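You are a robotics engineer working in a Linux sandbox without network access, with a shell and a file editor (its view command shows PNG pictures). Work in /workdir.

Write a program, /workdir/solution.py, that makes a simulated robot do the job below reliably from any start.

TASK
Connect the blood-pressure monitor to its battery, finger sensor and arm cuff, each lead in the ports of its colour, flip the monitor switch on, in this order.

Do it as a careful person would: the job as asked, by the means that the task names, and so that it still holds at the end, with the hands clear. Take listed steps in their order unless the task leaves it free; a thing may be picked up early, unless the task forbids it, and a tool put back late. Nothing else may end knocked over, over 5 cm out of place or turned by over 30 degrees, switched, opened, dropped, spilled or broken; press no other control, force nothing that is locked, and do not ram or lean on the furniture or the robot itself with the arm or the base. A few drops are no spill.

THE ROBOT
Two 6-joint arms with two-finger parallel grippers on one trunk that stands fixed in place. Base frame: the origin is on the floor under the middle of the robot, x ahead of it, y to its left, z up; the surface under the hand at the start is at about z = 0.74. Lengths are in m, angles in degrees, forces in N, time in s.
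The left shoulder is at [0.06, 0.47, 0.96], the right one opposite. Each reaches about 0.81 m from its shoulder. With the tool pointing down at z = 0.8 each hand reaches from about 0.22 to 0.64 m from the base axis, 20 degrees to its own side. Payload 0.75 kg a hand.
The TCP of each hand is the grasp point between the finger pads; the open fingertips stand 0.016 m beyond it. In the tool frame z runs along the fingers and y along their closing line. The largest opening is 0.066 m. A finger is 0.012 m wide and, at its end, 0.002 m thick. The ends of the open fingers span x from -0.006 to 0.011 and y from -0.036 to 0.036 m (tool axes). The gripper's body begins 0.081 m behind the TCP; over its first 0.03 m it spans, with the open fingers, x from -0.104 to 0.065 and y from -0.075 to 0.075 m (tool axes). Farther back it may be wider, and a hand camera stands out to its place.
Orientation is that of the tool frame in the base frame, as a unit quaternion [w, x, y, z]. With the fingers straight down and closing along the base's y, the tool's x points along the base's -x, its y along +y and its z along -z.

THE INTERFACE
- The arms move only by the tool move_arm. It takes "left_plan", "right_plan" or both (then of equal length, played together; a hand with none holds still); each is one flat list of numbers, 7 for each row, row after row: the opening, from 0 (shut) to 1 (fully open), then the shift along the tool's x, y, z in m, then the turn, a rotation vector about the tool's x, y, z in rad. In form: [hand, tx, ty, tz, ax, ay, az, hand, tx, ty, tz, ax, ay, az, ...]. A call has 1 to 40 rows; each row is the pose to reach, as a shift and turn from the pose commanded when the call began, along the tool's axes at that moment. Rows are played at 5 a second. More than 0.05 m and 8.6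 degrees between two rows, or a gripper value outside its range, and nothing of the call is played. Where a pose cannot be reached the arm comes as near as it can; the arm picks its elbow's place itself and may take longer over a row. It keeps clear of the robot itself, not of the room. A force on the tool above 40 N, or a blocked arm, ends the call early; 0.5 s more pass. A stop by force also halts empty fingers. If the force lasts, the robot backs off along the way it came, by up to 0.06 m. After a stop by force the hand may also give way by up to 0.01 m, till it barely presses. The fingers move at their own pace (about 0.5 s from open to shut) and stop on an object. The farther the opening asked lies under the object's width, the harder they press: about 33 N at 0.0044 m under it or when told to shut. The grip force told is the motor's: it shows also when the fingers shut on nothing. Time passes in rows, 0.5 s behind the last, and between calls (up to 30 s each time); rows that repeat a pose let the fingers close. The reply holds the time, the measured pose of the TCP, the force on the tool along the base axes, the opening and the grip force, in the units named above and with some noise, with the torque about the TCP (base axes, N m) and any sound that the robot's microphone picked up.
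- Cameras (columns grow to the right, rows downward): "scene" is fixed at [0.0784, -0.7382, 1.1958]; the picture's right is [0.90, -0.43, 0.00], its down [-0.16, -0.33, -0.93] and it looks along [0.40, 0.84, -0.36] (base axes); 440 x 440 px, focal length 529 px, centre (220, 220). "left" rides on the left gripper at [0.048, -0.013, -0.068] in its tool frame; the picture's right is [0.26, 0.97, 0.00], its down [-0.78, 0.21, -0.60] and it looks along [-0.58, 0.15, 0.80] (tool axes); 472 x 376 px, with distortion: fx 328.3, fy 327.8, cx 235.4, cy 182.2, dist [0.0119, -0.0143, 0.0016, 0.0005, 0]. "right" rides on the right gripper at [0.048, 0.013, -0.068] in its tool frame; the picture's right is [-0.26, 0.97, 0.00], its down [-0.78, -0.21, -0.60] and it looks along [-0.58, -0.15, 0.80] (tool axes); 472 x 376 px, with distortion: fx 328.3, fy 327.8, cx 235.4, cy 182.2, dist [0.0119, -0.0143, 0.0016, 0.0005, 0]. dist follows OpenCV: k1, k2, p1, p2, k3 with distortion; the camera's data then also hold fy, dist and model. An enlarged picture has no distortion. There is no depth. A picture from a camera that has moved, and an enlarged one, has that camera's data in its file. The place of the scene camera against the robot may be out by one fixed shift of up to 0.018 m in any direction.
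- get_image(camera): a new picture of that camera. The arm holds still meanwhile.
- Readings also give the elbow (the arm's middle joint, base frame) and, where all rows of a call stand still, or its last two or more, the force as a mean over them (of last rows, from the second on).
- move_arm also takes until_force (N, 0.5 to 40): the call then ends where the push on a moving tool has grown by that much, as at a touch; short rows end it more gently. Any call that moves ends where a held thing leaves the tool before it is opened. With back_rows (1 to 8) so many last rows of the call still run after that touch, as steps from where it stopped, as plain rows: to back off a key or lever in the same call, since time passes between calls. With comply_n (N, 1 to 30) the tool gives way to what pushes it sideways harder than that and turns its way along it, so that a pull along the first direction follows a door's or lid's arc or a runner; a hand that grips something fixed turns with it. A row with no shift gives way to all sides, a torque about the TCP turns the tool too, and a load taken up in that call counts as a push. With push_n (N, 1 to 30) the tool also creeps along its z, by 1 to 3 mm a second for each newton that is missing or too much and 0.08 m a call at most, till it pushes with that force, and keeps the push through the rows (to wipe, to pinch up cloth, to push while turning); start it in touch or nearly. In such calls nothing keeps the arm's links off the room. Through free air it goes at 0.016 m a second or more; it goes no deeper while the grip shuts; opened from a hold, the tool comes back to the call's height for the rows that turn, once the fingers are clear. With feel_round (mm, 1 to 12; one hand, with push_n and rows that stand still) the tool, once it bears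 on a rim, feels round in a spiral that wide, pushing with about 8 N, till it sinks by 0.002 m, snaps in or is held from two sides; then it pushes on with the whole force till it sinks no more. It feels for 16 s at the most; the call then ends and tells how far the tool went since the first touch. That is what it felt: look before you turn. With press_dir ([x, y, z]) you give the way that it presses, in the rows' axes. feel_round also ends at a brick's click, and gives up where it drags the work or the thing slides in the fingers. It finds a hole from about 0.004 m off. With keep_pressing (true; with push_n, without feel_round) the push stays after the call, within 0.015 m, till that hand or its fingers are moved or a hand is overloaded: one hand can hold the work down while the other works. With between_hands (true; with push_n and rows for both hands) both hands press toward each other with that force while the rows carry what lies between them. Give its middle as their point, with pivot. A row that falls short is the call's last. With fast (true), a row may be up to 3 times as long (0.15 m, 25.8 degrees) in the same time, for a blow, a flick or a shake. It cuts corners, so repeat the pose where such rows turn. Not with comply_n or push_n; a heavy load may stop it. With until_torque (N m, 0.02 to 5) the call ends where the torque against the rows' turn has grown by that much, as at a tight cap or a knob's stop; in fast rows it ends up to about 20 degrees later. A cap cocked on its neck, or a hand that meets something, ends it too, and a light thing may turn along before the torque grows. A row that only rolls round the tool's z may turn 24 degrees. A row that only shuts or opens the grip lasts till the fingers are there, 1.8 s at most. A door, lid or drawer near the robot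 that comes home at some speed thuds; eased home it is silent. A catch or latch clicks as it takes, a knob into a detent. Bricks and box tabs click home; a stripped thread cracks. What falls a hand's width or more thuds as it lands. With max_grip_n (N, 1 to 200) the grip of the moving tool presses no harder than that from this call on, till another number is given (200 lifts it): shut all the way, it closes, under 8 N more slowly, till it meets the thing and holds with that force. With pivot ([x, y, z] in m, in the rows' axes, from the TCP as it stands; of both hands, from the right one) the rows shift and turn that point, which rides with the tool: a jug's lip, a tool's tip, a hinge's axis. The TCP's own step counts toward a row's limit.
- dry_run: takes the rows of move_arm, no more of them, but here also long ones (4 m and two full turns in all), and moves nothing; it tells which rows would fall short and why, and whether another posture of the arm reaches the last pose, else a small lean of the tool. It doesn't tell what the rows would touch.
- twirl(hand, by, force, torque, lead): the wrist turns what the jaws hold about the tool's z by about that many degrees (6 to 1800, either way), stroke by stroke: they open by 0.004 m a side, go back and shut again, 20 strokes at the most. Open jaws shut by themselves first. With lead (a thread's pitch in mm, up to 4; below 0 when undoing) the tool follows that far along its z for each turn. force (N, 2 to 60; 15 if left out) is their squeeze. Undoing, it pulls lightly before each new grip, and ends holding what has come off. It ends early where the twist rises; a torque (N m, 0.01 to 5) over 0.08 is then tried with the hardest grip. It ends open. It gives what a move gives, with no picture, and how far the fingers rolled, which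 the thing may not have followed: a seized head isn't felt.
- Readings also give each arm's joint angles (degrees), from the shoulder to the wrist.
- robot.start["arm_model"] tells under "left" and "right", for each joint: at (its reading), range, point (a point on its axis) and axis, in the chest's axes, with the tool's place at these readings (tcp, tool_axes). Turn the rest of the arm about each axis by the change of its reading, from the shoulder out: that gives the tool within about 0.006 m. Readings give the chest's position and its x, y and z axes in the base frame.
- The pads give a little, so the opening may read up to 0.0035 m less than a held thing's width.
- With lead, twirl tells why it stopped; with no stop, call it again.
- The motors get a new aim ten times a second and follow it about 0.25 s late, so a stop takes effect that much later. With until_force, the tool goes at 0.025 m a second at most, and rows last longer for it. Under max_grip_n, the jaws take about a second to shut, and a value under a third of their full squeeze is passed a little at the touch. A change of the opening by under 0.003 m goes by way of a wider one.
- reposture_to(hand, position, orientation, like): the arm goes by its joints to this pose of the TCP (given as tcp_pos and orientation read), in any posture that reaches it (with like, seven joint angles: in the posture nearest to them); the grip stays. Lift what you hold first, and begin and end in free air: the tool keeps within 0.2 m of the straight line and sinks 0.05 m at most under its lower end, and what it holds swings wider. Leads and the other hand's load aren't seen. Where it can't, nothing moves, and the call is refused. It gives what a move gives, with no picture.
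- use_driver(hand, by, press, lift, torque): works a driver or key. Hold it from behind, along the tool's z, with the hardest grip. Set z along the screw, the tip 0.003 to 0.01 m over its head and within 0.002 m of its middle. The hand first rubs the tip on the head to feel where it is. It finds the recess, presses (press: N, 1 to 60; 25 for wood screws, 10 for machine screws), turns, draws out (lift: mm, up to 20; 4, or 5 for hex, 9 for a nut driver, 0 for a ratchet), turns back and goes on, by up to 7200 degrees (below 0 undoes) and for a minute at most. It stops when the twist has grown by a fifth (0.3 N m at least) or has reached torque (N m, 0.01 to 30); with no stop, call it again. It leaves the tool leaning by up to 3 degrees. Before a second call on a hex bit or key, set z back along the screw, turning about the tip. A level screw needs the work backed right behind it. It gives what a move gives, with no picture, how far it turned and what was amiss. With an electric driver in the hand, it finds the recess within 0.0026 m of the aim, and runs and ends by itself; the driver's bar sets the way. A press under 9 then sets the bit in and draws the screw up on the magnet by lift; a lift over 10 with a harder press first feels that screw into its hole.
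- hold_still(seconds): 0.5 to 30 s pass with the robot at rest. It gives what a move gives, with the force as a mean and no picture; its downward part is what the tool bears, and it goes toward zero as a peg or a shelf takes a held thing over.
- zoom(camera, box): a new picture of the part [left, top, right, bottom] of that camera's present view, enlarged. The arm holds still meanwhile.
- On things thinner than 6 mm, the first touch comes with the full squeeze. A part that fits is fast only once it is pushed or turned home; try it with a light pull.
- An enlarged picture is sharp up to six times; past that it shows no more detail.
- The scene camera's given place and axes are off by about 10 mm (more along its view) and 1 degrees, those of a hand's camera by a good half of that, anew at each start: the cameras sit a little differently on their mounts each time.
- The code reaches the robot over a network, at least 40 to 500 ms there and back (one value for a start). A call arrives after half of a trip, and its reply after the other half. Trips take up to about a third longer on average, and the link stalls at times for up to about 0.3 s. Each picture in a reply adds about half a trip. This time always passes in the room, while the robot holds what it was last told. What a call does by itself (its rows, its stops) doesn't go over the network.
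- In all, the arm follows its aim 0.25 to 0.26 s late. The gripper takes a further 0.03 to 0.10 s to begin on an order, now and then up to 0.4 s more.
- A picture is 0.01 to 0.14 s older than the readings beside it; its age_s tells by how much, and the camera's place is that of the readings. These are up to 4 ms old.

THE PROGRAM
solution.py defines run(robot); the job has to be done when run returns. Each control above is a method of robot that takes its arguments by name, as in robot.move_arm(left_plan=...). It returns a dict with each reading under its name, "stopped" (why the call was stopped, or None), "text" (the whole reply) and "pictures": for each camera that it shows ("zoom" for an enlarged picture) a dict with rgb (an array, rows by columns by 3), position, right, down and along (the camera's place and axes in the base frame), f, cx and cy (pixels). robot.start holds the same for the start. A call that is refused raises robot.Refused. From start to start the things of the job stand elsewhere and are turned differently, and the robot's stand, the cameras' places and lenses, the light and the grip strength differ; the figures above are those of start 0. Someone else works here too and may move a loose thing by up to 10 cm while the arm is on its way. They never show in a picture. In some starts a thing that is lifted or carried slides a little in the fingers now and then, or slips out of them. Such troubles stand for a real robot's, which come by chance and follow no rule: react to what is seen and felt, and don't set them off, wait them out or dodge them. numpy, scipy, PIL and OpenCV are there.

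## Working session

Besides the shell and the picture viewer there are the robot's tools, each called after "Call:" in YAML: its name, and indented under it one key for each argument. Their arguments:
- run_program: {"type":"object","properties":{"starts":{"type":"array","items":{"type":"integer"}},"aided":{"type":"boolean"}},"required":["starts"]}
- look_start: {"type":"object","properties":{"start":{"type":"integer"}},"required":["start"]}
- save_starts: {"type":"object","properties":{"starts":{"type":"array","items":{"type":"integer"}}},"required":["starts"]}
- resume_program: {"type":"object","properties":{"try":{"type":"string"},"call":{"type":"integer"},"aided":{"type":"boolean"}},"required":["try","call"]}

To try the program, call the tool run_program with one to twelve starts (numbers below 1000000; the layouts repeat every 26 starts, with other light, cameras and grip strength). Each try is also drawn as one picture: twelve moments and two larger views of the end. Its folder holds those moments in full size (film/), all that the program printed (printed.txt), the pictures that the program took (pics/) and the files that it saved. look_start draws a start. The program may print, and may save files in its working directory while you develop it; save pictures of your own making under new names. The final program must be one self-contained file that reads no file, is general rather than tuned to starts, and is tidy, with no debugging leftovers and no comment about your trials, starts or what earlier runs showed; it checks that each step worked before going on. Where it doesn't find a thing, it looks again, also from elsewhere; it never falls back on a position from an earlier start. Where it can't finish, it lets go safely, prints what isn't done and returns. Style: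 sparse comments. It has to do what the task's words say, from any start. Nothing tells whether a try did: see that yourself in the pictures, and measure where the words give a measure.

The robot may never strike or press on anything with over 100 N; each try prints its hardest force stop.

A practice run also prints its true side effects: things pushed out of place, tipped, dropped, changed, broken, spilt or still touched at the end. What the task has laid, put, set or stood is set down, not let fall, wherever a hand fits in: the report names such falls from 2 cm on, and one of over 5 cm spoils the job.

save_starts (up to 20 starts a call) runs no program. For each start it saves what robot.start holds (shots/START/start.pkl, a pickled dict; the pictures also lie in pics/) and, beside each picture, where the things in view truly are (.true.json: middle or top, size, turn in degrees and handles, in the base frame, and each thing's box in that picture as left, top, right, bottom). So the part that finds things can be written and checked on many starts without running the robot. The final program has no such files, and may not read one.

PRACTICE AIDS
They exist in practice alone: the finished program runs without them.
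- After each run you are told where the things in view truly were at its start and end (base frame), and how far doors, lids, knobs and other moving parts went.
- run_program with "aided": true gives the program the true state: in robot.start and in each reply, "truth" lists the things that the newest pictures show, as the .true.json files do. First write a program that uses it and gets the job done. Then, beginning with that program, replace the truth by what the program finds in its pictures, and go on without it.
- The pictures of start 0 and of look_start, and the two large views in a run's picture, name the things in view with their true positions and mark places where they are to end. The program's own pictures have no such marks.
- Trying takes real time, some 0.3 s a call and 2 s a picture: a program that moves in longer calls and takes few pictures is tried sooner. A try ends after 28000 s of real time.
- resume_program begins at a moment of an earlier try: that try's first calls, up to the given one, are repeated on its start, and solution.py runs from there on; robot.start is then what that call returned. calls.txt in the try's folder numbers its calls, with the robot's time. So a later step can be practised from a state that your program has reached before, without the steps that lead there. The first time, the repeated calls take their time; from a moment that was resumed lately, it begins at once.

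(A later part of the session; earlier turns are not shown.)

```bash
cd /workdir/dev; cat lib_vision.py
```

```text
def sample(image, uv):
    return map_coordinates(image, [uv[..., 1], uv[..., 0]], order=1, mode="nearest")


def inside(view, uv, margin=3):
    h, w = view.rgb.shape[:2]
    return (uv[..., 0] > margin) & (uv[..., 0] < w - 1 - margin) & (uv[..., 1] > margin) & (uv[..., 1] < h - 1 - margin)


def soften(r, strongly):
    """Residuals reshaped so that stray edges weigh little."""
    return np.sign(r) * np.sqrt(np.log1p(r * r) if strongly else 2 * np.hypot(1, r) - 2)


def falling_edges(image, uv, normals, span):
    """Where the image falls most steeply along each normal, and how steeply."""
    s = np.arange(-span, span + 0.01, 0.25)
    profiles = sample(image, uv[:, None] + normals[:, None] * s[None, :, None])
    slope = -4 * gaussian_filter1d(profiles, 3, axis=1, order=1, mode="nearest")
    best = (slope * (1 - 0.4 * (s / span) ** 2)).argmax(1)
    return uv + normals * s[best][:, None], slope[np.arange(len(uv)), best]


def outward(view, points, tangents, away):
    uv = view.pixels(points)
    t = unit(view.pixels(points + 1e-4 * tangents) - uv)
    n = np.c_[t[:, 1], -t[:, 0]]
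    return uv, n * np.sign(((view.pixels(points + 1e-4 * away) - uv) * n).sum(1))[:, None]


def seek(view, image, hidden, outline, centre, reach):
    """The ray to an outline's middle, after shifting the outline to where it fits the picture best."""
    scale = view.f / np.linalg.norm(centre - view.p)
    uv, normals = outward(view, *outline)
    r = np.arange(-reach, reach + 1e-4, 0.0006)
    shifts = np.stack(np.meshgrid(r, r), -1).reshape(-1, 1, 2)
    within, beyond = (uv + scale * (shifts + d * normals) for d in (-0.0009, 0.0009))
    seen = inside(view, beyond) & (sample(hidden, beyond) < 0.5) & (sample(hidden, within) < 0.5)
    step = np.tanh((sample(image, within) - sample(image, beyond)) / 0.3)
    best = ((step * seen).sum(1) / (seen.sum(1) + 0.2 * len(uv))).argmax()
    return unit(view.rays(view.pixels(centre) + scale * shifts[best])[0])


def finger_corners(gap, side):
    """Outline of a fingertip in the tool frame: outer edge, tip, inner edge."""
    c = np.array([[11.9, 8.2, 0.4], [8.8, 1.75, 15.4], [8.6, 0.0, 15.4], [-1.0, -0.1, 15.1], [-8.2, 1.9, -4.9]]) * 1e-3
    c[:, 1] = side * (c[:, 1] + gap / 2)
    return c


def finger_outline(gap):
    points, tangents, away = [], [], []
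    for side in (-1, 1):
        c = finger_corners(gap, side)
        for a, b in ((c[0], c[1]), (c[2], c[3]), (c[3], c[4])):
            p = a + (b - a) * np.linspace(0.12, 0.88, 10)[:, None]
            points.append(p)
            tangents.append(np.tile(unit(b - a), (10, 1)))
            away.append(p - (c[0] + c[4]) / 2)
    return np.vstack(points), np.vstack(tangents), np.vstack(away)


def fit_mount(view, gap):
    """The camera's true place on the gripper, from the fingertips in a view given in the tool frame."""
    grey = cv2.GaussianBlur(view.rgb.astype(np.float32).mean(2), (0, 0), 1.0)
    points, tangents, away = finger_outline(gap)
    _, normals = outward(view, points, tangents, away)
    r = np.arange(-0.021, 0.022, 0.0015)
    shifts = np.stack(np.meshgrid(r, r, r), -1).reshape(-1, 3)
    C = (points[::2] - shifts[:, None] - view.p) @ view.R
    uv = C[..., :2] / C[..., 2:] * view.f + view.K[:2, 2]
    log = np.log(grey + 10)
    contrast = np.clip(sample(log, uv + 4 * normals[::2]) - sample(log, uv - 4 * normals[::2]), -0.7, 0.7)
    x = np.r_[shifts[contrast.mean(1).argmax()], 0, 0, 0]

    def placed(x):
        return view.moved(rot(x[3:]), x[:3])

    for span in (8, 4, 3):
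        uv, normals = outward(placed(x), points, tangents, away)
        edges, steep = falling_edges(-grey, uv, normals, span)
        ok = steep > 0.4 * np.median(steep)
        fit = least_squares(lambda x: np.r_[((placed(x).pixels(points) - edges) * normals).sum(1) * ok / 0.3,
                                            x[:3] / 0.007, x[3:] / 0.007], x, loss="soft_l1", x_scale=1e-3)
        x = fit.x
    return placed(x), float(np.mean(ok & (np.abs(fit.fun[:len(ok)]) < 2)))


# Radius of the body, radius and length of the pin.
PLUGS = {"black": (0.007, 0.00275, 0.0095), "blue": (0.0065, 0.00175, 0.014), "orange": (0.0075, 0.0032, 0.030)}
HALF_BODY = 0.013


def tint(view, colour):
    """About 1 on the colour, about 0 on the bare table."""
    rgb = cv2.GaussianBlur(view.rgb.astype(np.float32), (0, 0), 0.7) / view.white
    r, g, b = rgb[..., 0], rgb[..., 1], rgb[..., 2]
    if colour == "blue":
        return (b - r) / (b + r + 0.15) / 0.6
    if colour == "orange":
        return (r - b) / (b + r + 0.15) / 0.7
    top = rgb.max(2)
    small = cv2.resize(top, None, fx=0.125, fy=0.125, interpolation=cv2.INTER_AREA)
    size = int(view.f / 200) * 2 + 5
    level = cv2.morphologyEx(small, cv2.MORPH_CLOSE, np.ones((size, size), np.uint8))
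    level = cv2.resize(cv2.blur(level, (3, 3)), top.shape[::-1])
    return (1 - top / np.maximum(level, 0.4)) / 0.7 - np.clip(2 * (top - rgb.min(2)) / (top + 0.2) - 0.5, 0, 1)


def other_colours(view, colour):
    return np.any([tint(view, c) > 0.45 for c in ("blue", "orange") if c != colour], axis=0).astype(np.float32)


def covered(view, colour):
    """Where the fingers or a lead of another colour hide the scene."""
    return np.maximum(view.finger_mask(), cv2.dilate(other_colours(view, colour), np.ones((3, 3), np.uint8)))


def across(axis):
    side = unit(np.cross(UP, axis))
    return side, np.cross(axis, side)


def plug_outline(view, colour, centre, axis):
    """Points on the silhouette of a plug's body, with tangents and outward directions."""
    radius = PLUGS[colour][0]
    eye = view.p - centre
    along = eye @ axis
    toward = unit(eye - along * axis)
    side = np.cross(axis, toward)
    graze = np.arccos(min(radius / np.linalg.norm(eye - along * axis), 0.99))
    points, tangents, away = [], [], []
    for sign in (-1, 1):
        out = np.cos(graze) * toward + sign * np.sin(graze) * side
        for s in np.linspace(-0.85, 0.85, 10) * HALF_BODY:
            points.append(centre + s * axis + radius * out)
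            tangents.append(axis)
            away.append(out)
    for end in (-1, 1):
        faces_eye = end * along > HALF_BODY
        arc = np.linspace(graze + 0.1, 2 * np.pi - graze - 0.1, 14) if faces_eye else np.linspace(-graze + 0.1, graze - 0.1, 14)
        for a in arc:
            out = np.cos(a) * toward + np.sin(a) * side
            if faces_eye and abs(np.sin(a)) * radius < (0.0045 if end < 0 else PLUGS[colour][1] + 0.0005):
                continue
            points.append(centre + end * HALF_BODY * axis + radius * out)
            tangents.append(np.cross(axis, out))
            away.append(end * axis)
    return np.array(points), np.array(tangents), np.array(away)


def fit_plug(view, colour, centre, axis):
    """Refine a plug's middle and axis on the edges of its body; also gives the share of edges that fit."""
    image, hidden = tint(view, colour), covered(view, colour)
    guess = centre
    for span in (0.004, 0.002, 0.001, 0.001):
        scale = view.f / np.linalg.norm(centre - view.p)
        points, tangents, away = plug_outline(view, colour, centre, axis)
        uv, normals = outward(view, points, tangents, away)
        edges, steep = falling_edges(image, uv, normals, max(span * scale, 2))
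        seen = inside(view, uv) & (sample(hidden, uv) + sample(hidden, edges) < 0.5)
        ok = seen & (steep > 0.05) & (sample(image, edges - normals * max(2, 0.001 * scale)) > 0.55)
        if ok.sum() < 8:
            return centre, axis, 0.0
        turns, local = np.array(across(axis)), points - centre

        def misfit(x):
            R = rot(x[3:] @ turns)
            off = ((view.pixels(centre + x[:3] + local @ R.T) - edges) * normals).sum(1)[ok]
            return np.r_[soften(off / max(0.0001 * scale, 0.3), False), (centre + x[:3] - guess) / 0.02,
                         (R @ axis)[2] / 0.05, x[4] / 0.3]

        fit = least_squares(misfit, np.zeros(5), x_scale=[1e-3] * 3 + [0.05] * 2, max_nfev=15)
        centre, axis = centre + fit.x[:3], rot(fit.x[3:] @ turns) @ axis
    return centre, axis, float((np.abs(fit.fun[:ok.sum()]) < soften(2.5, False)).sum() / max(seen.sum(), 0.6 * len(seen)))


def plug_template(colour):
    """Spots (along, sideways) round a lying plug, and the weight of its colour at each."""
    radius, _, pin = PLUGS[colour]
    body = [(s, t, 1 / 15) for s in np.linspace(-0.009, 0.009, 5) for t in (-0.004, 0, 0.004)]
    tail = [(s, 0, 0.12) for s in (-0.018, -0.023, -0.028, -0.033)]
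    flank = [(s, t * (radius + 0.005), -0.1) for s in np.linspace(-0.012, 0.012, 4) for t in (-1, 1)]
    neck = [(s, t * 0.008, -0.08) for s in (-0.024, 0.022) for t in (-1, 1)]
    nose = [(s, 0, -0.12) for s in (0.024, 0.028, 0.032, 0.036)]
    return np.array(body + tail + flank + neck + nose)


def find_plugs(view, colour, about=None):
    """Plugs lying on the table in a whole picture: (score, middle, axis), best first."""
    radius = PLUGS[colour][0]
    crossed = covered(view, colour) - view.finger_mask()
    image = np.clip(tint(view, colour) * 2 - 0.5, 0, 1) * (1 - covered(view, colour))
    thick = cv2.distanceTransform((image + crossed > 0.5).astype(np.uint8), cv2.DIST_L2, 5)
    v, u = np.nonzero((thick > 3) & (cv2.dilate(image, np.ones((5, 5), np.uint8)) > 0.5))
    if not len(u):
        return []
    spots = view.on_level(np.c_[u, v], TABLE + radius)
    size = thick[v, u] * ((spots - view.p) @ view.R[:, 2]) / view.f / radius
    spots = spots[(size > 0.6) & (size < 1.6) & (spots[:, 0] > 0.16) & (spots[:, 0] < 0.56) & (np.abs(spots[:, 1] - 0.02) < 0.41)]
    spots = np.unique(np.round(spots / 0.0015), axis=0) * 0.0015
    if not len(spots):
        return []
    template = plug_template(colour)
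    yaws = np.radians(np.arange(0, 360, 7.5)) if about is None else about + np.radians(np.arange(-30, 31, 5))
    scores = []
    for yaw in yaws:
        offsets = template[:, :1] * heading(yaw) + template[:, 1:2] * heading(yaw + np.pi / 2)
        uv = view.pixels(spots[:, None] + offsets).reshape(len(spots), -1, 2)
        scores.append(sample(image, uv) @ template[:, 2] + 0.6 * sample(crossed, uv) @ np.maximum(template[:, 2], 0))
    scores, found, tried, taken = np.array(scores), [], [], []
    for i in np.argsort(-scores.max(0)):
        score = float(scores[:, i].max())
        if score < 1.0 or len(tried) > 7:
            break
        if any(np.linalg.norm(spots[i] - c) < 0.012 for c in tried):
            continue
        tried.append(spots[i])
        centre, axis, share = fit_plug(view, colour, spots[i], heading(yaws[scores[:, i].argmax()]))
        if score + share > 2.05 and abs(centre[2] - TABLE) < 0.03 and all(np.linalg.norm(spots[i] - s) > 0.028 for s in taken):
            taken.append(spots[i])
            found.append((score + share, centre, axis))
    return sorted(found, key=lambda f: -f[0])


def edge_field(view, scale):
    """Edge directions as doubled angles, of size near 1 on the crest of any clear edge."""
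    log = cv2.GaussianBlur(np.log(view.rgb.astype(np.float32) + 14), (0, 0), 0.00013 * scale)
    field = ((cv2.Sobel(log, -1, 1, 0) + 1j * cv2.Sobel(log, -1, 0, 1)) ** 2).sum(2)
    size, window = np.abs(field), 2 * int(0.0005 * scale) + 1
    return field / (cv2.dilate(size, np.ones((window, window))) + 4 * np.median(size))


def crest(field, uv, normals):
    return (sample(field, uv) * (normals[..., 0] - 1j * normals[..., 1]) ** 2).real


def plug_edges(view, colour, centre, axis):
    """Points on a plug's rims and flanks as they show from behind, with tangents and outward directions."""
    radius, eye = PLUGS[colour][0], view.p - centre
    toward = unit(eye - (eye @ axis) * axis)
    graze = np.arccos(min(radius / (eye @ toward), 0.9))
    half = np.linspace(-1, 1, 16)
    # Angle round the axis, place along it and radius: front rim, rear rim, the sleeve's foot and its mouth, then flanks.
    arcs = [(graze * np.linspace(-1, 1, 24), HALF_BODY, radius), (2.3 * np.linspace(-1, 1, 32), -HALF_BODY, radius),
            (1.6 * half, -0.0148, 0.00415), (1.5 * half[::2] + 0.1, -0.025, 0.0029), (1.3 * half[::2] + 0.09, -0.0252, 0.00205)]
    lines = [(k * graze, 0.011 * half[::2], radius) for k in (-1, 1)]
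    lines += [(k * 1.6, -0.021 + 0.0035 * half[::3], 0.0034 + 0.00042 * half[::3]) for k in (-1, 1)]
    a, s, r = np.hstack([np.broadcast_arrays(*part) for part in arcs + lines])[..., None]
    out = np.cos(a) * toward + np.sin(a) * np.cross(axis, toward)
    tangents = np.where(np.arange(len(a))[:, None] < 88, np.cross(axis, out), axis)
    return centre + s * axis + r * out, tangents, out


def snap_plug(view, field, colour, centre, axis, guess, slack):
    """Draw a guess onto the nearest edges, held near the expected middle and axis; also gives how well it fits."""
    (c, n), (side, top), sight = guess, across(axis), unit(centre - view.p)
    scale, s = view.f / np.linalg.norm(centre - view.p), np.linspace(-1, 1, 21)
    known = block_diag([side, np.cross(sight, side), sight], np.eye(2)) / slack[:, None]
    for span in (0.0008, 0.0006, 0.0004, 0.0004, 0.0003):
        points, tangents, away = plug_edges(view, colour, c, n)
        uv, normals = outward(view, points, tangents, away)
        crests = crest(field, uv[:, None] + normals[:, None] * (s * span * scale)[:, None], normals[:, None])
        k = (crests * (1 - 0.4 * s ** 2)).argmax(1)
        weight = np.clip(crests[np.arange(len(k)), k], 0, 1) ** 0.5 * (np.abs(s[k]) < 1)
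        moves = [*np.eye(3), np.cross(points - c, side), np.cross(top, points - c)]
        J = np.array([((view.pixels(points + 1e-4 * m) - uv) * normals).sum(1) for m in moves]).T / 1e-4 / scale
        x, back = np.zeros(5), known @ np.r_[centre - c, (axis - n) @ top, (axis - n) @ side]
        for _ in range(5):
            w = weight / np.hypot(0.00012, J @ x - s[k] * span)
            x = np.linalg.lstsq(np.vstack([J * w[:, None], known]), np.r_[s[k] * span * w, back], rcond=None)[0]
        c, n = c + x[:3], rot(x[4] * top - x[3] * side) @ n
    return c, n, crest(field, *outward(view, *plug_edges(view, colour, c, n))).mean()


def fit_close(view, colour, centre, axis, reach):
    """Find a plug in an enlarged picture, within a reach sideways, upward, in distance, in pitch and in yaw."""
    distance = np.linalg.norm(centre - view.p)
    field, (side, top), sight = edge_field(view, view.f / distance), across(axis), unit(centre - view.p)
    blurred = np.pad(gaussian_filter(field, 0.0002 * view.f / distance), 300).astype(np.complex64)
    steps = (0.0004, 0.0004, 0.04 * distance, 0.025, 0.05)
    a, b, *others = (np.arange(-(r // step), r // step + 1) * step for r, step in zip(reach, steps))
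    shifts = (a[:, None, None] * side + b[:, None] * unit(np.cross(sight, side))).reshape(-1, 3)

    def cells(uv):
        return np.round(uv).astype(int) @ [1, blurred.shape[1]]

    moves, guesses = cells(view.pixels(centre + shifts) - view.pixels(centre))[:, None], []
    for farther, pitch, yaw in itertools.product(*others):
        c, n = centre + farther * sight, rot(yaw * top - pitch * side) @ axis
        uv, normals = outward(view, *plug_edges(view, colour, c, n))
        scores = (blurred.take(cells(uv + 300) + moves, mode="clip") * (normals @ [1, -1j]) ** 2).real.sum(1)
        guesses.append((scores.max(), c + shifts[scores.argmax()] * (1 + farther / distance), n))
    guesses.sort(key=lambda g: -g[0])
    return max((snap_plug(view, field, colour, centre, axis, g[1:], np.array(reach)) for g in guesses[:12]), key=lambda f: f[2])


RING = 0.014


def ring_tint(view, colour):
    if colour != "black":
        return tint(view, colour)
    return -np.log(cv2.GaussianBlur(view.rgb.astype(np.float32).max(2), (0, 0), 0.8) + 8)


def circle(centre, normal, radius, count=90):
    a = np.arange(count) * 2 * np.pi / count
    side, top = across(normal)
    out = np.cos(a)[:, None] * side + np.sin(a)[:, None] * top
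    return centre + radius * out, np.cross(normal, out), out


def fit_ring(view, colour, centre, normal, spans=(0.004, 0.002, 0.001), turn_slack=0.3, slack=0.05, depth_slack=0.05):
    """Refine a port's middle and inward direction on the rim of its coloured ring."""
    image, hidden = ring_tint(view, colour), covered(view, colour)
    centre0, normal0 = centre, normal
    for span in spans:
        scale = view.f / np.linalg.norm(centre - view.p)
        points, tangents, away = circle(centre, normal, RING)
        uv, normals = outward(view, points, tangents, away)
        edges, steep = falling_edges(image, uv, normals, max(span * scale, 2))
        ok = inside(view, uv) & (sample(hidden, uv) < 0.5) & (steep > 0.02)
        if ok.sum() < 15:
            return centre, normal, 0.0
        rays, turns = view.rays(edges[ok]), np.array(across(normal))

        def misfit(x):
            c, n = centre + x[:3], rot(x[3:] @ turns) @ normal
            hits = view.p + rays * ((c - view.p) @ n / (rays @ n))[:, None]
            off = np.linalg.norm(hits - c, axis=1) - RING
            return np.r_[soften(off / max(0.00005, 0.25 / scale), span <= 0.001), (c - centre0) / slack,
                         (c - centre0) @ normal0 / depth_slack, turns @ (n - normal0) / [turn_slack, min(turn_slack, 0.03)]]

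        fit = least_squares(misfit, np.zeros(5), x_scale=[1e-3] * 3 + [0.05] * 2, max_nfev=25)
        centre, normal = centre + fit.x[:3], rot(fit.x[3:] @ turns) @ normal
    return centre, normal, float((np.abs(fit.fun[:ok.sum()]) < soften(2.5, span <= 0.001)).sum() / len(ok))


def find_rings(view, colour, near, normal, reach):
    """Ports of a colour within reach of a guess, on an upright face: (share of rim seen, middle, inward)."""
    side, top = across(normal)
    a, b = np.meshgrid(np.arange(-reach - 0.025, reach + 0.025, 0.001), np.arange(-0.09, 0.09, 0.001))
    wall = near + a[..., None] * side + b[..., None] * top
    uv = view.pixels(wall).reshape(*a.shape, 2)
    seen = (inside(view, uv, 0) & (sample(view.finger_mask(), uv) < 0.5)).astype(np.float32)
    flat = sample(ring_tint(view, colour), uv).astype(np.float32)
    x, y = np.meshgrid(np.arange(-26, 27), np.arange(-26, 27))
    d, peaks = np.hypot(x, y), []

    def mean(kernel):
        kernel = kernel.astype(np.float32) / kernel.sum()
        share = cv2.filter2D(seen, -1, kernel, borderType=cv2.BORDER_CONSTANT)
        return np.where(share > 0.45, cv2.filter2D(flat * seen, -1, kernel, borderType=cv2.BORDER_CONSTANT)
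                        / np.maximum(share, 0.1), np.nan)

    sectors = [np.abs(wrap(np.arctan2(y, x) - k * np.pi / 3)) < np.pi / 6 for k in range(6)]
    for r in (11, 12.5, 14, 16, 18):
        steps = np.array([mean(s & (d > 0.55 * r) & (d < 0.9 * r)) - mean(s & (d > 1.1 * r) & (d < 1.35 * r))
                          for s in sectors])
        known = np.isfinite(steps).sum(0)
        score = np.nansum(np.clip(steps, -0.4, 0.4), 0) / np.maximum(known, 5)
        for i, j in zip(*np.nonzero((score > 0.15) & (score == cv2.dilate(score, np.ones((15, 15)))))):
            peaks.append((score[i, j], view.p + (wall[i, j] - view.p) * RING / (r * 0.001)))
    found, tried = [], []
    for _, guess in sorted(peaks, key=lambda p: -p[0]):
        if len(tried) > 7 or any(np.linalg.norm(unit(guess - view.p) - t) < 0.015 for t in tried):
            continue
        tried.append(unit(guess - view.p))
        centre, inward, share = fit_ring(view, colour, guess, normal, turn_slack=0.15)
        rim = view.pixels(circle(centre, inward, 1.25 * RING)[0])
        around = np.median([sample(view.rgb[..., k].astype(np.float32), rim) for k in range(3)], axis=1) / view.white
        plain = np.ptp(around) < 0.3 * around.max() and abs(centre[2] - near[2]) < 0.035
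        if share > 0.5 and plain and all(np.linalg.norm(centre - c) > 0.03 for _, c, _ in found):
            found.append((share - 3 * abs(centre[2] - near[2]), centre, inward))
    return sorted(found, key=lambda f: -f[0])


def refind_ring(view, colour, centre, normal, reach, **slacks):
    ray = seek(view, ring_tint(view, colour), covered(view, colour), circle(centre, normal, RING, 60), centre, reach)
    return fit_ring(view, colour, view.p + ray * ((centre - view.p) @ normal) / (ray @ normal), normal, **slacks)


def ring_behind(view, colour, tip, axis, most):
    """How far behind a pin's tip its port's ring stands, and how clearly it shows there."""
    image, hidden = ring_tint(view, colour), covered(view, colour)
    depths, scores = np.arange(0, most, 0.0005), []
    for depth in depths:
        within, beyond = (view.pixels(circle(tip - depth * axis, axis, RING + d, 180)[0]) for d in (-0.0006, 0.0006))
        seen = inside(view, beyond) & (sample(hidden, beyond) + sample(hidden, within) < 0.5)
        scores.append(np.tanh((sample(image, within) - sample(image, beyond)) / 0.3)[seen].sum() / (seen.sum() + 5))
    scores = gaussian_filter1d(scores, 2, mode="nearest")
    return depths[scores.argmax()], scores.max()


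ROCKER = np.array([0.0107, 0.016, 0.0036])


def blobs(mask):
    outlines = cv2.findContours(mask.astype(np.uint8), cv2.RETR_EXTERNAL, cv2.CHAIN_APPROX_NONE)[0]
    return [c[:, 0] for c in sorted(outlines, key=cv2.contourArea, reverse=True)]


def find_rocker(view, height, yaw):
    """The green rocker: the middle of its top, its axes, and how far along it the "I" lies."""
    rgb = cv2.GaussianBlur(view.rgb.astype(np.float32), (0, 0), 0.7) / view.white
    green = (rgb[..., 1] - rgb[..., [0, 2]].max(2)) / (rgb[..., 1] + 0.1)
    fits = (fit_rocker(view, green > least, height, yaw) for least in (0.2, 0.24, 0.28, 0.16))
    return next((f for f in fits if f), None)


def fit_rocker(view, green, height, yaw):
    outlines = blobs(green)
    if not outlines:
        return None
    uv = outlines[0].astype(float)
    if len(uv) < 50 or not inside(view, uv).all():
        return None
    a = np.arange(36) * np.pi / 18
    ways = np.c_[np.cos(a), np.sin(a)]
    corners = np.array([[i, j, m] for i in (-1, 1) for j in (-1, 1) for m in (-1, 1)]) * (ROCKER - 0.0008)

    def axes(x):
        return rot(UP * x[3]) @ rot([x[4], x[5], 0])

    def misfit(x):
        extent = (view.pixels(x[:3] + corners @ axes(x).T) @ ways.T).max(0)
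        off = (extent - (uv @ ways.T).max(0) - 0.5) * np.linalg.norm(x[:3] - view.p) / view.f + 0.0008
        return np.r_[off, 0.002 * x[5]]

    fit = least_squares(misfit, np.r_[view.on_level(uv.mean(0)[None], height)[0], yaw, 0, 0], x_scale=[1e-3] * 3 + [0.05] * 3)
    if np.std(fit.fun) > 0.0005:
        return None
    R = axes(fit.x)
    top = fit.x[:3] + ROCKER[2] * R[:, 2]
    face = cv2.erode(cv2.fillConvexPoly(np.zeros(green.shape, np.uint8), cv2.convexHull(outlines[0]), 1), np.ones((5, 5)))
    marks = [(view.on_level(m, top[2]) - top) @ R[:, 1] for m in blobs(face & (view.rgb[..., 0] > view.white[0]))[:2]]
    return top, R, min(marks, key=np.ptp).mean() if len(marks) == 2 else None
```

```bash
cd /workdir/dev; sed -n 338,480p main.py
```

```text
        fit = fit_close(view, colour, centre, axis, reach)
        if fit[2] < 0.45:
            fit = max(fit, fit_close(view, colour, centre, axis, (0.02, 0.02, 0.012, 0.11, 0.21)), key=lambda f: f[2])
        centre, axis, clarity = fit
        note('plug', hand.R.T @ (centre - hand.p) * 1e3, hand.R.T @ axis * 57.3, int(clarity * 100), hand.force)  #D
        if clarity < 0.3:
            raise BadGrip("plug not clear")
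        way = swing @ axis
        goal = grasp_point(colour, centre, way)
        if k == 4 or k > 1 and np.linalg.norm(goal - hand.p) < 0.002:
            break
        hand.opening = (0.03 if k else 0.042) / MAX_GAP
        if k == 0:
            hand.move(goal + 0.045 * UP - 0.01 * way, facing(level(way)), 0.015)
            hand.move(goal + 0.02 * UP - 0.01 * way, facing(level(way)), 0.008)
        elif k == 1:
            hand.move(goal + 0.004 * UP, facing(way), 0.005, touching=True)
        if k:
            hand.settle(goal)
            if hand.bearing():
                hand.relax()
    plug = Plug(hand, colour, centre, way, clarity)
    note('lying', plug.centre * 1e3, round(np.degrees(plug.tilt), 1), round(np.degrees(yaw_of(swing[:, 0]))))  #D
    if hand.grip(0)["stopped"]:
        hand.grip(0)
    return plug


def footprint(centre, axis, behind, ahead, half_width):
    a, b = np.meshgrid(np.arange(-behind, ahead, 0.002), np.arange(-half_width, half_width + 0.001, 0.002))
    return centre + a.reshape(-1, 1) * axis + b.reshape(-1, 1) * across(axis)[0]


def clutter(view, colour):
    """Where leads of the other colours show, leaving out this lead's own shadow."""
    own = cv2.dilate((tint(view, colour) > 0.4).astype(np.uint8), np.ones((7, 7), np.uint8))
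    dark = (tint(view, "black") > 0.7) * (1 - own) * (colour != "black")
    return np.maximum(other_colours(view, colour), dark) * (1 - view.finger_mask())


def way_out(view, colour, centre, axis, limit):
    """The direction that frees a plug from another lead where the fingers have to go; None if it lies clear."""
    spots = footprint(centre, axis, 0.018, 0.012, 0.017)
    crossed = sample(clutter(view, colour), view.pixels(spots)) > 0.5
    note('cover', round(crossed.mean(), 2))  #D
    return unit(centre - 0.003 * axis - spots[crossed].mean(0)) if crossed.mean() > limit else None


class Job:
    def __init__(self, robot):
        self.hands = [Hand(robot, "left"), Hand(robot, "right")]
        self.ports = {colour: [] for colour in LEADS}
        self.near = dict.fromkeys(LEADS, 0.0)

    def lookout(self, y):
        hand, other = self.hands if y > 0 else self.hands[::-1]
        other.rise()
        hand.rise(y - 0.04 * hand.sign)
        return hand.look()

    def clear_hands(self):
        for hand in self.hands:
            hand.rise()

    def take(self, hand):
        self.hands[hand.sign > 0].rise()
        hand.stoop()

    def prepare(self):
        self.clear_hands()
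        for hand in self.hands:
            for y in (0.24, 0.18, 0.12):
                hand.rise(y * hand.sign)
                if hand.calibrate():
                    break
        self.survey(LEADS)

    def survey(self, colours):
        views = [self.lookout(y) for y in LOOKOUTS]
        for colour in colours:
            rings = [f for y, view in zip(LOOKOUTS, views)
                     for f in find_rings(view, colour, np.array([0.52, y, PORT_HEIGHT]), heading(0), 0.13)]
            note(colour, *[(float(round(f[0], 2)), (f[1] * 1e3).astype(int).tolist()) for f in rings])  #D
            ports = self.taken(colour)
            known = [p.centre[1] for p in self.ports[colour]]
            for _, centre, _ in sorted(rings, key=lambda f: min((2 * abs(f[1][1] - y) for y in known), default=0) - f[0]):
                if all(abs(centre[1] - p.centre[1]) > 0.065 for p in ports):
                    ports.append(Port(colour, centre))
            self.ports[colour] = sorted(ports[:2], key=lambda p: -p.centre[1])
            plugs = max((self.lying(view, colour) for view in views), key=len)
            if plugs:
                self.near[colour] = np.mean([f[0][1] for f in plugs])

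    def taken(self, colour):
        return [p for p in self.ports[colour] if p.taken]

    def monitor_ports(self):
        """The ports of the three colours that stand closest together."""
        if not all(self.ports.values()):
            raise PortLost("port not found")
        return min(itertools.product(*self.ports.values()), key=lambda t: np.ptp([p.centre[1] for p in t]))

    def lying(self, view, colour):
        found = find_plugs(view, colour)[:max(2 - len(self.taken(colour)), 1)]
        return sorted(((view.on_level(view.pixels(c), TABLE + 0.007)[0], level(a), view) for _, c, a in found), key=lambda f: -f[0][1])

    def loose_plugs(self, colour):
        """The lead's loose plugs from left to right: middle, axis and the view that shows each."""
        best, places = [], [self.near[colour] + d for d in (0, 0.05, -0.05)] + list(LOOKOUTS)
        for y in np.clip(places, -0.3, 0.3):
            found = self.lying(self.lookout(y), colour)
            note('loose', colour, round(y, 2), *[((c * 1e3).astype(int).tolist(), int(np.degrees(yaw_of(a)))) for c, a, _ in found])  #D
            if len(found) == len(best) == 1 and np.linalg.norm(found[0][0] - best[0][0]) > 0.1:
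                found = sorted(found + best, key=lambda f: -f[0][1])
            best = max(best, found, key=len)
            if len(best) + len(self.taken(colour)) >= 2:
                break
        if not best:
            raise Failed("plug not found")
        self.near[colour] = np.mean([f[0][1] for f in best])
        return best

    def free_spots(self, colour, plug, aim, wanted):
        """Places near the aim at which the wanted hand can grip a plug, the best first, with the heading its lead gives it there."""
        centre, axis, view = plug
        others = [c for _, c, _ in find_plugs(view, colour) if np.linalg.norm((c - centre)[:2]) > 0.03]
        crowded, spots = clutter(view, colour), []
        for dx, dy in itertools.product((-0.03, -0.015, 0, 0.015), np.arange(-0.04, 0.041, 0.01)):
            spot = np.array([aim[0] + dx, aim[1] + dy, centre[2]])
            way = level(spot - centre + 0.17 * axis)
            cost = 0.3 * abs(dx) + abs(dy) + 0.15 * max(1.1 - grip_ease(wanted, spot, way), 0)
            cost += 2 * sum(max(0.05 - abs((spot - c) @ across(way)[0]), 0) for c in others if abs(c[0] - spot[0]) < 0.07)
            cost += 0.5 * sample(crowded, view.pixels(footprint(spot, way, 0.03, 0.03, 0.026))).mean()
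            spots.append((cost, spot, way))
        return [spot[1:] for spot in sorted(spots, key=lambda s: s[0])]

    def move_plug(self, colour, lying, side, aim, wanted, lift=0.025):
        """Lay a plug near the aim, where the wanted hand can get at it; gives where that is."""
        centre, axis, _ = lying
        goal = np.r_[aim[:2], centre[2]]
        hand = max(self.hands, key=lambda h: min(grip_ease(h, centre, axis), ease_at(h, goal, heading(-0.5 * h.sign)) + 0.1))
        self.take(hand)
        plug = pick(hand, colour, centre, axis, side)
```

```bash
cd /workdir/dev; cat lib_hand.py; cat rec.py
```

```text
class Hand(Arm):
    """An arm with its camera; views come in the base frame as the joint readings give it."""

    def __init__(self, robot, side):
        super().__init__(robot, side)
        self.sign = 1 if side == "left" else -1
        self.nominal = self.mount = View(robot.start["pictures"][side]).moved(self.R.T, -self.R.T @ self.p)
        self.white = np.full(3, 128.0)
        self.high = self.kin.inverse([0.29, 0.24 * self.sign, 0.97], attitude(0, 0), self.q)[0]
        self.low = self.kin.inverse([0.28, 0.27 * self.sign, 0.85], attitude(-0.7 * self.sign, 0.95),
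                                    np.r_[self.high[0], 0.7, 1.6, 0, -0.6, 0])[0]

    def rise(self, y=None):
        """Take up the lookout, fingers down."""
        if self.q[4] < 0:
            if self.p[2] < TABLE + 0.05:
                self.move(self.p + 0.04 * UP, step=0.012, touching=True)
            self.move(*self.kin.forward(self.low)[:2])
            self.reposture(self.high)
        p, R, _ = self.kin.forward(self.high)
        p[1] = p[1] if y is None else y
        if np.linalg.norm(p - self.p) > 0.02 or self.opening < 1:
            self.opening = 1.0
            self.move(p, R)

    def stoop(self):
        """Take up the posture for work near the table, with the wrist bent upward."""
        if self.q[4] > 0:
            self.rise()
            self.reposture(self.low)

    def ease(self, p, R):
        """How far the elbow stays bent at a low pose, in radians; 0 where it is out of reach."""
        path = self.line(p, R, 0.03, self.low)
        return path[-1][2] if path and path[-1][1] < 1.15 else 0.0

    def placed(self, picture):
        view = View(picture)
        R = view.R @ self.nominal.R.T
        p = view.p - R @ self.nominal.p
        view.p, view.R = p + R @ self.mount.p, R @ self.mount.R
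        view.hand, view.white = (p, R, self.gap + 0.0015 * (self.opening < 0.01)), self.white
        return view

    def look(self):
        return self.placed(self.robot.get_image(camera=self.side)["pictures"][self.side])

    def look_at(self, point, width):
        whole = self.mount.moved(self.R, self.p)
        h, w = whole.rgb.shape[:2]
        size = np.array([1, h / w]) * np.clip(width * whole.f / np.linalg.norm(point - whole.p), w / 5.5, w)
        corner = np.clip(whole.pixels(point)[0] - size / 2, 0, [w, h] - size)
        box = np.round(np.r_[corner, corner + size]).astype(int).tolist()
        return self.placed(self.robot.zoom(camera=self.side, box=box)["pictures"]["zoom"])

    def calibrate(self):
        view = self.look()
        self.white = np.median(view.rgb[:120, 140:330].reshape(-1, 3), axis=0) + 1
        view.p, view.R = self.nominal.p, self.nominal.R
        self.mount, share = fit_mount(view, self.gap)
        return share > 0.75

# ---- dev only ----
import pickle, glob, traceback
REPLAY = HOOK = None
def last(cls):
    import gc
    return [o for o in gc.get_objects() if isinstance(o, cls)]
def _pack(r):
    r = dict(r); r['pictures'] = {k: dict(v, rgb=cv2.imencode('.png', np.asarray(v['rgb']))[1]) for k, v in r.get('pictures', {}).items()}
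    return r
def _unpack(r):
    r = dict(r); r['pictures'] = {k: dict(v, rgb=cv2.imdecode(v['rgb'], 1)) for k, v in r.get('pictures', {}).items()}
    return r
class Rec:
    def __init__(s, robot, old=None, n=0):
        s.robot, s.old, s.n, s.log, s.Refused = robot, old, n, [], getattr(robot, 'Refused', RuntimeError)
        s.start = _unpack(old['start']) if old else robot.start
        s.truth = s.start.get('truth')
    def __getattr__(s, name):
        def call(**kw):
            i = len(s.log)
            if i < s.n:
                nm, _, r = s.old['log'][i]
                if nm != name: raise SystemExit(f'replay differs at {i+1}: {nm} / {name}')
                if isinstance(r, str): s.log.append((name, kw, r)); raise s.Refused(r)
                r = _unpack(r)
            else:
                global HOOK
                if HOOK:
                    import sys
                    h, HOOK = HOOK, None
                    f, names = sys._getframe(), {}
                    while f: names = {**f.f_locals, **names}; names.update({type(v).__name__: v for v in f.f_locals.values()}); f = f.f_back
                    h(names); s.robot = None; raise RuntimeError('hook done')
                if s.robot is None: raise SystemExit('end of record')
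                try: r = getattr(s.robot, name)(**kw)
                except s.Refused as e: s.log.append((name, kw, str(e))); raise
            s.log.append((name, kw, _pack(r)))
            if r.get('pictures') and r.get('truth'): s.truth = r['truth']
            return r
        return call
_run = run
def run(robot):
    global REC
    np.set_printoptions(precision=1, suppress=True, linewidth=200)
    old, n = None, 0
    if REPLAY:
        old, n = pickle.load(open(glob.glob(f'/workdir/runs/{REPLAY[0]}/rec.pkl')[0], 'rb')), REPLAY[1]
    REC = Rec(robot, old, n)
    try: _run(REC)
    except SystemExit: pass
    except Exception: print(traceback.format_exc()[-900:] if 'hook done' not in traceback.format_exc() else '')
    finally:
        if robot is not None: pickle.dump(dict(start=_pack(REC.start), log=REC.log), open('rec.pkl', 'wb'))
NOTES = []
def note(*a): NOTES.append(f'{len(REC.log):3d} ' + ' '.join(str(x) for x in a))
_run2 = run
def run(robot):
    try: _run2(robot)
    finally:
        if robot is not None:
            open('notes.txt', 'w').write('\n'.join(NOTES) + '\n')
            if not REPLAY: print('\n'.join(l for l in NOTES if any(k in l for k in ('FAILED', 'taken', 'FEEL', 'MISS', 'CROSSED', 'SLID', 'DETOUR'))))
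```

```bash
cd /workdir/dev; cat lib_motion.py
```

```text
import copy
import itertools
from contextlib import suppress

import numpy as np
import cv2
from scipy.linalg import block_diag
from scipy.ndimage import gaussian_filter, gaussian_filter1d, map_coordinates
from scipy.optimize import least_squares, nnls

TABLE = 0.74
UP = np.array([0.0, 0.0, 1.0])
MAX_GAP = 0.066


def unit(v):
    v = np.asarray(v, float)
    return v / np.linalg.norm(v, axis=-1, keepdims=True)


def rot(v):
    return cv2.Rodrigues(np.asarray(v, float))[0]


def rotvec(R):
    return cv2.Rodrigues(np.asarray(R, float))[0].ravel()


def orthonormal(M):
    u, _, v = np.linalg.svd(np.asarray(M, float))
    return u @ v


def heading(yaw):
    return np.array([np.cos(yaw), np.sin(yaw), 0.0])


def yaw_of(v):
    return float(np.arctan2(v[1], v[0]))


def wrap(a):
    return (a + np.pi) % (2 * np.pi) - np.pi


def attitude(yaw, tilt):
    """Tool axes with the fingers leaning from straight down toward the heading."""
    return rot(UP * yaw) @ rot([0, -tilt, 0]) @ np.diag([-1.0, 1.0, -1.0])


class Failed(Exception):
    pass


class OutOfReach(Failed):
    pass


class Kinematics:
    USED = [0, 1, 3, 4, 5, 6]

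    def __init__(self, start, side):
        m = start["arm_model"][side]
        C, o = np.array(start["chest axes"], float).T, np.array(start["chest position"])
        self.at = np.radians(m["at"])[self.USED]
        self.limits = np.radians(m["range"])[self.USED]
        self.points = np.array(m["point"])[self.USED] @ C.T + o
        self.axes = unit(np.array(m["axis"])[self.USED] @ C.T)
        self.p0, self.R0 = C @ m["tcp"] + o, orthonormal(C @ np.array(m["tool_axes"]).T)

    def forward(self, q):
        R, t, axes, points = np.eye(3), np.zeros(3), [], []
        for a, p, d in zip(self.axes, self.points, q - self.at):
            axes.append(R @ a)
            points.append(R @ p + t)
            r = rot(a * d)
            t, R = t + R @ (p - r @ p), R @ r
        p, axes = R @ self.p0 + t, np.array(axes)
        return p, R @ self.R0, np.vstack([np.cross(axes, p - np.array(points)).T, axes.T])

    def inverse(self, p, R, q):
        q = np.array(q, float)
        for _ in range(30):
            a, B, J = self.forward(q)
            e = np.r_[p - a, 0.2 * rotvec(R @ B.T)]
            if np.linalg.norm(e) < 1e-5:
                break
            J[3:] *= 0.2
            d = np.linalg.solve(J.T @ J + 1e-5 * np.eye(6), J.T @ e)
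            q = np.clip(q + d * min(1, 0.3 / np.abs(d).max()), *self.limits.T)
        return q, np.linalg.norm(e)


class Arm:
    """One arm, driven so that each joint's friction dead band is taken up in advance."""
    BAND = np.radians([0.2, 1.05, 0.5, 0.35, 0.3, 0.45])
    SAG = np.radians([0.0, -1.5, -0.15, 0.0, 0.0, 0.0])
    STIFFNESS = np.array([165.0, 265.0, 300.0, 70.0, 150.0, 20.0])

    def __init__(self, robot, side):
        self.robot, self.side = robot, side
        self.kin = Kinematics(robot.start, side)
        self.opening = 1.0
        self.heard, self.popped = "", False
        self.read(robot.start)
        self.lead_up, self.lead_down = self.SAG + self.BAND, self.SAG - self.BAND
        self.qc = self.q + self.lead(0)

    def read(self, reply):
        s = self.side
        w, *v = unit(reply[s + "_orientation"])
        self.p = np.array(reply[s + "_tcp_pos"], float)
        self.R = rot(2 * np.arctan2(np.linalg.norm(v), w) * unit(v))
        self.q = self.kin.inverse(self.p, self.R, np.radians(reply[s + "_joint angles"])[Kinematics.USED])[0]
        self.force = np.array(reply[s + "_wrist_force"], float)
        self.gap = reply[s + "_finger_gap"]
        sounds = " ".join(line for line in reply["text"].split("\n") if line.startswith("heard"))
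        self.heard += sounds
        self.popped |= "pop" in sounds

    def lead(self, way):
        return (self.lead_up + self.lead_down) / 2 + (self.lead_up - self.lead_down) / 2 * way

    def play(self, commands, **options):
        p0, R0, _ = self.kin.forward(self.qc)
        rows, last = [], self.qc
        for qc in commands:
            (a, A, _), (b, B, _) = self.kin.forward(last), self.kin.forward(qc)
            n = int(max(np.linalg.norm(b - a) / 0.045, np.linalg.norm(rotvec(A.T @ B)) / 0.14)) + 1
            for k in range(1, n + 1):
                p, R, _ = self.kin.forward(last + (qc - last) * k / n)
                rows.append([self.opening, *(R0.T @ (p - p0)), *rotvec(R0.T @ R)])
            last = qc
        reply = self.robot.move_arm(**{self.side + "_plan": np.ravel(rows).tolist()}, **options)
        self.read(reply)
        self.qc = last
        if "commanded pose is now the measured one" in reply["text"]:
            self.qc = self.q + self.lead(0)
        return reply

    def line(self, p, R, step, q=None):
        q = self.q if q is None else q
        p0, R0, _ = self.kin.forward(q)
        turn = rotvec(R0.T @ R)
        n = int(max(np.linalg.norm(p - p0) / step, np.linalg.norm(turn) / min(4 * step, 0.11))) + 1
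        path = []
        for k in range(1, n + 1):
            q, miss = self.kin.inverse(p0 + (p - p0) * k / n, R0 @ rot(turn * k / n), q)
            if miss > 1e-3 or abs(q[4]) < 0.06:
                return None
            path.append(q)
        return path

    def detour(self, p, R, step):
        """A stretched arm cannot swing its wrist through straight, so it draws back to do that."""
        inward = unit((self.kin.points[0] - p) * [1, 1, 0])
        for back in (0.05, 0.08, 0.11):
            shift, path = back * inward + 0.025 * UP, [self.q]
            for pose in ((self.p + shift, self.R), (p + shift, R), (p, R)):
                part = path and self.line(*pose, step, path[-1])
                path = part and path + part
            if path:
                return path[1:]
        return None

    def follow(self, path, learn=False, **options):
        for i in range(0, len(path), 24):
            before, part = self.q, path[i:i + 24]
            steps = np.diff([before] + part, axis=0)
            ways = np.clip(steps / np.radians(0.03), -1, 1)
            reply = self.play([q + self.lead(w) for q, w in zip(part, ways)], **options)
            if reply["stopped"]:
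                return reply
        if learn and not self.bearing():
            lag = self.qc - self.q
            self.lead_up += 0.7 * (ways[-1] >= 1) * (lag - self.lead_up)
            self.lead_down += 0.7 * (ways[-1] <= -1) * (lag - self.lead_down)
        return reply

    def bearing(self):
        return self.force[2] > 13

    def move(self, p, R=None, step=0.03, touching=False):
        p, R = np.asarray(p, float), self.R if R is None else R
        path = self.line(p, R, step)
        if path is None and step >= 0.008:
            path = self.detour(p, R, step)
            note('DETOUR', path is not None)  #D
        if path is None:
            raise OutOfReach("pose out of reach")
        if self.follow(path, learn=step <= 0.01 and not touching)["stopped"] and not touching:
            raise Failed("stopped on the way")

    def settle(self, p, tol=0.001, tries=2):
        """Fine positioning with the three big joints alone."""
        for _ in range(tries):
            if self.bearing():
                p = np.r_[p[:2], max(p[2], self.p[2] + 0.0005)]
            if np.linalg.norm(p - self.p) < tol:
                break
            J = self.kin.forward(self.q)[2][:3, :3]
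            dq = np.linalg.solve(J, p - self.p)
            dq[np.abs(dq) * np.linalg.norm(J, axis=0) < tol / 2] = 0
            self.follow([self.q + np.r_[dq, 0, 0, 0]], learn=True)

    def onward(self, q, point, shift, axis, way):
        """Turns of the three big joints, none against its way, that best shift a point of the tool."""
        weight = 4 * np.eye(3) - 3 * np.outer(axis, axis)
        _, R, J = self.kin.forward(q)
        J = J[:3, :3] + np.cross(J[3:, :3].T, R @ point).T
        return np.r_[way[:3] * nnls(weight @ J * way[:3], weight @ shift)[0], 0, 0, 0]

    def engage(self, point, goal, axis, way):
        """Bring a point of the tool toward a goal, leaving each big joint taken up in its way."""
        shift = goal - self.p - self.R @ point
        q = self.q + self.onward(self.q + self.onward(self.q, point, shift, axis, way) / 2, point, shift, axis, way)
        qc = np.r_[(q + self.lead(way))[:3], self.qc[3:]]
        self.play([self.qc + (qc - self.qc) * k for k in (0.4, 0.8, 1)])
        error = 0.8 * np.r_[(q - self.q)[:3], 0, 0, 0]
        self.lead_up += error * (way > 0)
        self.lead_down += error * (way < 0)

    def creep(self, point, shift, axis, way):
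        """A small further step with joints that are already taken up."""
        return self.play([self.qc + self.onward(self.q, point, shift, axis, way)])

    def lean(self, p, R, way, force):
        """Step to a pose and bear on with a force, which the soft joints would otherwise deflect."""
        q = self.kin.inverse(p, R, self.q)[0]
        qc = q + self.lead(way) + self.kin.forward(q)[2][:3].T @ force / self.STIFFNESS
        return self.play([(self.qc + qc) / 2, qc])

    def relax(self):
        return self.play([(self.qc + self.q + self.lead(0)) / 2, self.q + self.lead(0)])

    def reposture(self, q):
        p, R, _ = self.kin.forward(q)
        turn = rotvec(R)
        half = np.linalg.norm(turn) / 2
        self.read(self.robot.reposture_to(hand=self.side, position=p.tolist(), like=np.degrees(np.insert(q, 2, 0)).tolist(),
                                          orientation=[np.cos(half), *(np.sin(half) * unit(turn))]))
        self.qc = self.kin.inverse(p, R, self.q)[0]

    def grip(self, gap, **options):
        self.opening = float(np.clip(gap / MAX_GAP, 0, 1))
        return self.play([self.qc] * 3, **options)


class View:
    def __init__(self, d):
        self.rgb = np.asarray(d["rgb"])
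        self.p = np.array(d["position"], float)
        self.R = orthonormal(np.array([d["right"], d["down"], d["along"]]).T)
        self.K = np.array([[d["f"], 0, d["cx"]], [0, d.get("fy", d["f"]), d["cy"]], [0, 0, 1.0]])
        self.dist = np.array(d.get("dist", np.zeros(5)), float)
        self.f = d["f"]
        self.white = self.hand = self.load = None

    def moved(self, R, shift):
        view = copy.copy(self)
        view.p, view.R = R @ self.p + shift, R @ self.R
        return view

    def finger_mask(self):
        mask = np.zeros(self.rgb.shape[:2], np.uint8)
        p, R, gap = self.hand
        for side in (-1, 1):
            c = finger_corners(gap, side)
            far = [c[1] + 4.5 * (c[0] - c[1]), c[3] + 4.2 * (c[4] - c[3]), c[2] + [0.0143, side * 0.0065, -0.068],
                   [-0.02, side * (gap / 2 + 0.035), -0.06]]
            C = (p + np.vstack([c, far]) @ R.T - self.p) @ self.R
            uv = C[:, :2] / C[:, 2:] * self.f + self.K[:2, 2]
            cv2.fillConvexPoly(mask, cv2.convexHull(np.round(uv).astype(np.int32)), 1)
        if self.load is not None:
            cv2.fillConvexPoly(mask, cv2.convexHull(np.round(self.pixels(self.load)).astype(np.int32)), 1)
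        return cv2.dilate(mask, np.ones((7, 7), np.uint8)).astype(np.float32)

    def pixels(self, P):
        C = (np.asarray(P, float).reshape(-1, 3) - self.p) @ self.R
        return cv2.projectPoints(C, np.zeros(3), np.zeros(3), self.K, self.dist)[0].reshape(-1, 2)

    def rays(self, uv):
        n = cv2.undistortPoints(np.asarray(uv, float).reshape(-1, 1, 2), self.K, self.dist).reshape(-1, 2)
        return np.c_[n, np.ones(len(n))] @ self.R.T

    def on_level(self, uv, z):
        d = self.rays(uv)
        return self.p + d * ((z - self.p[2]) / np.minimum(d[:, 2], -1e-3))[:, None]
```

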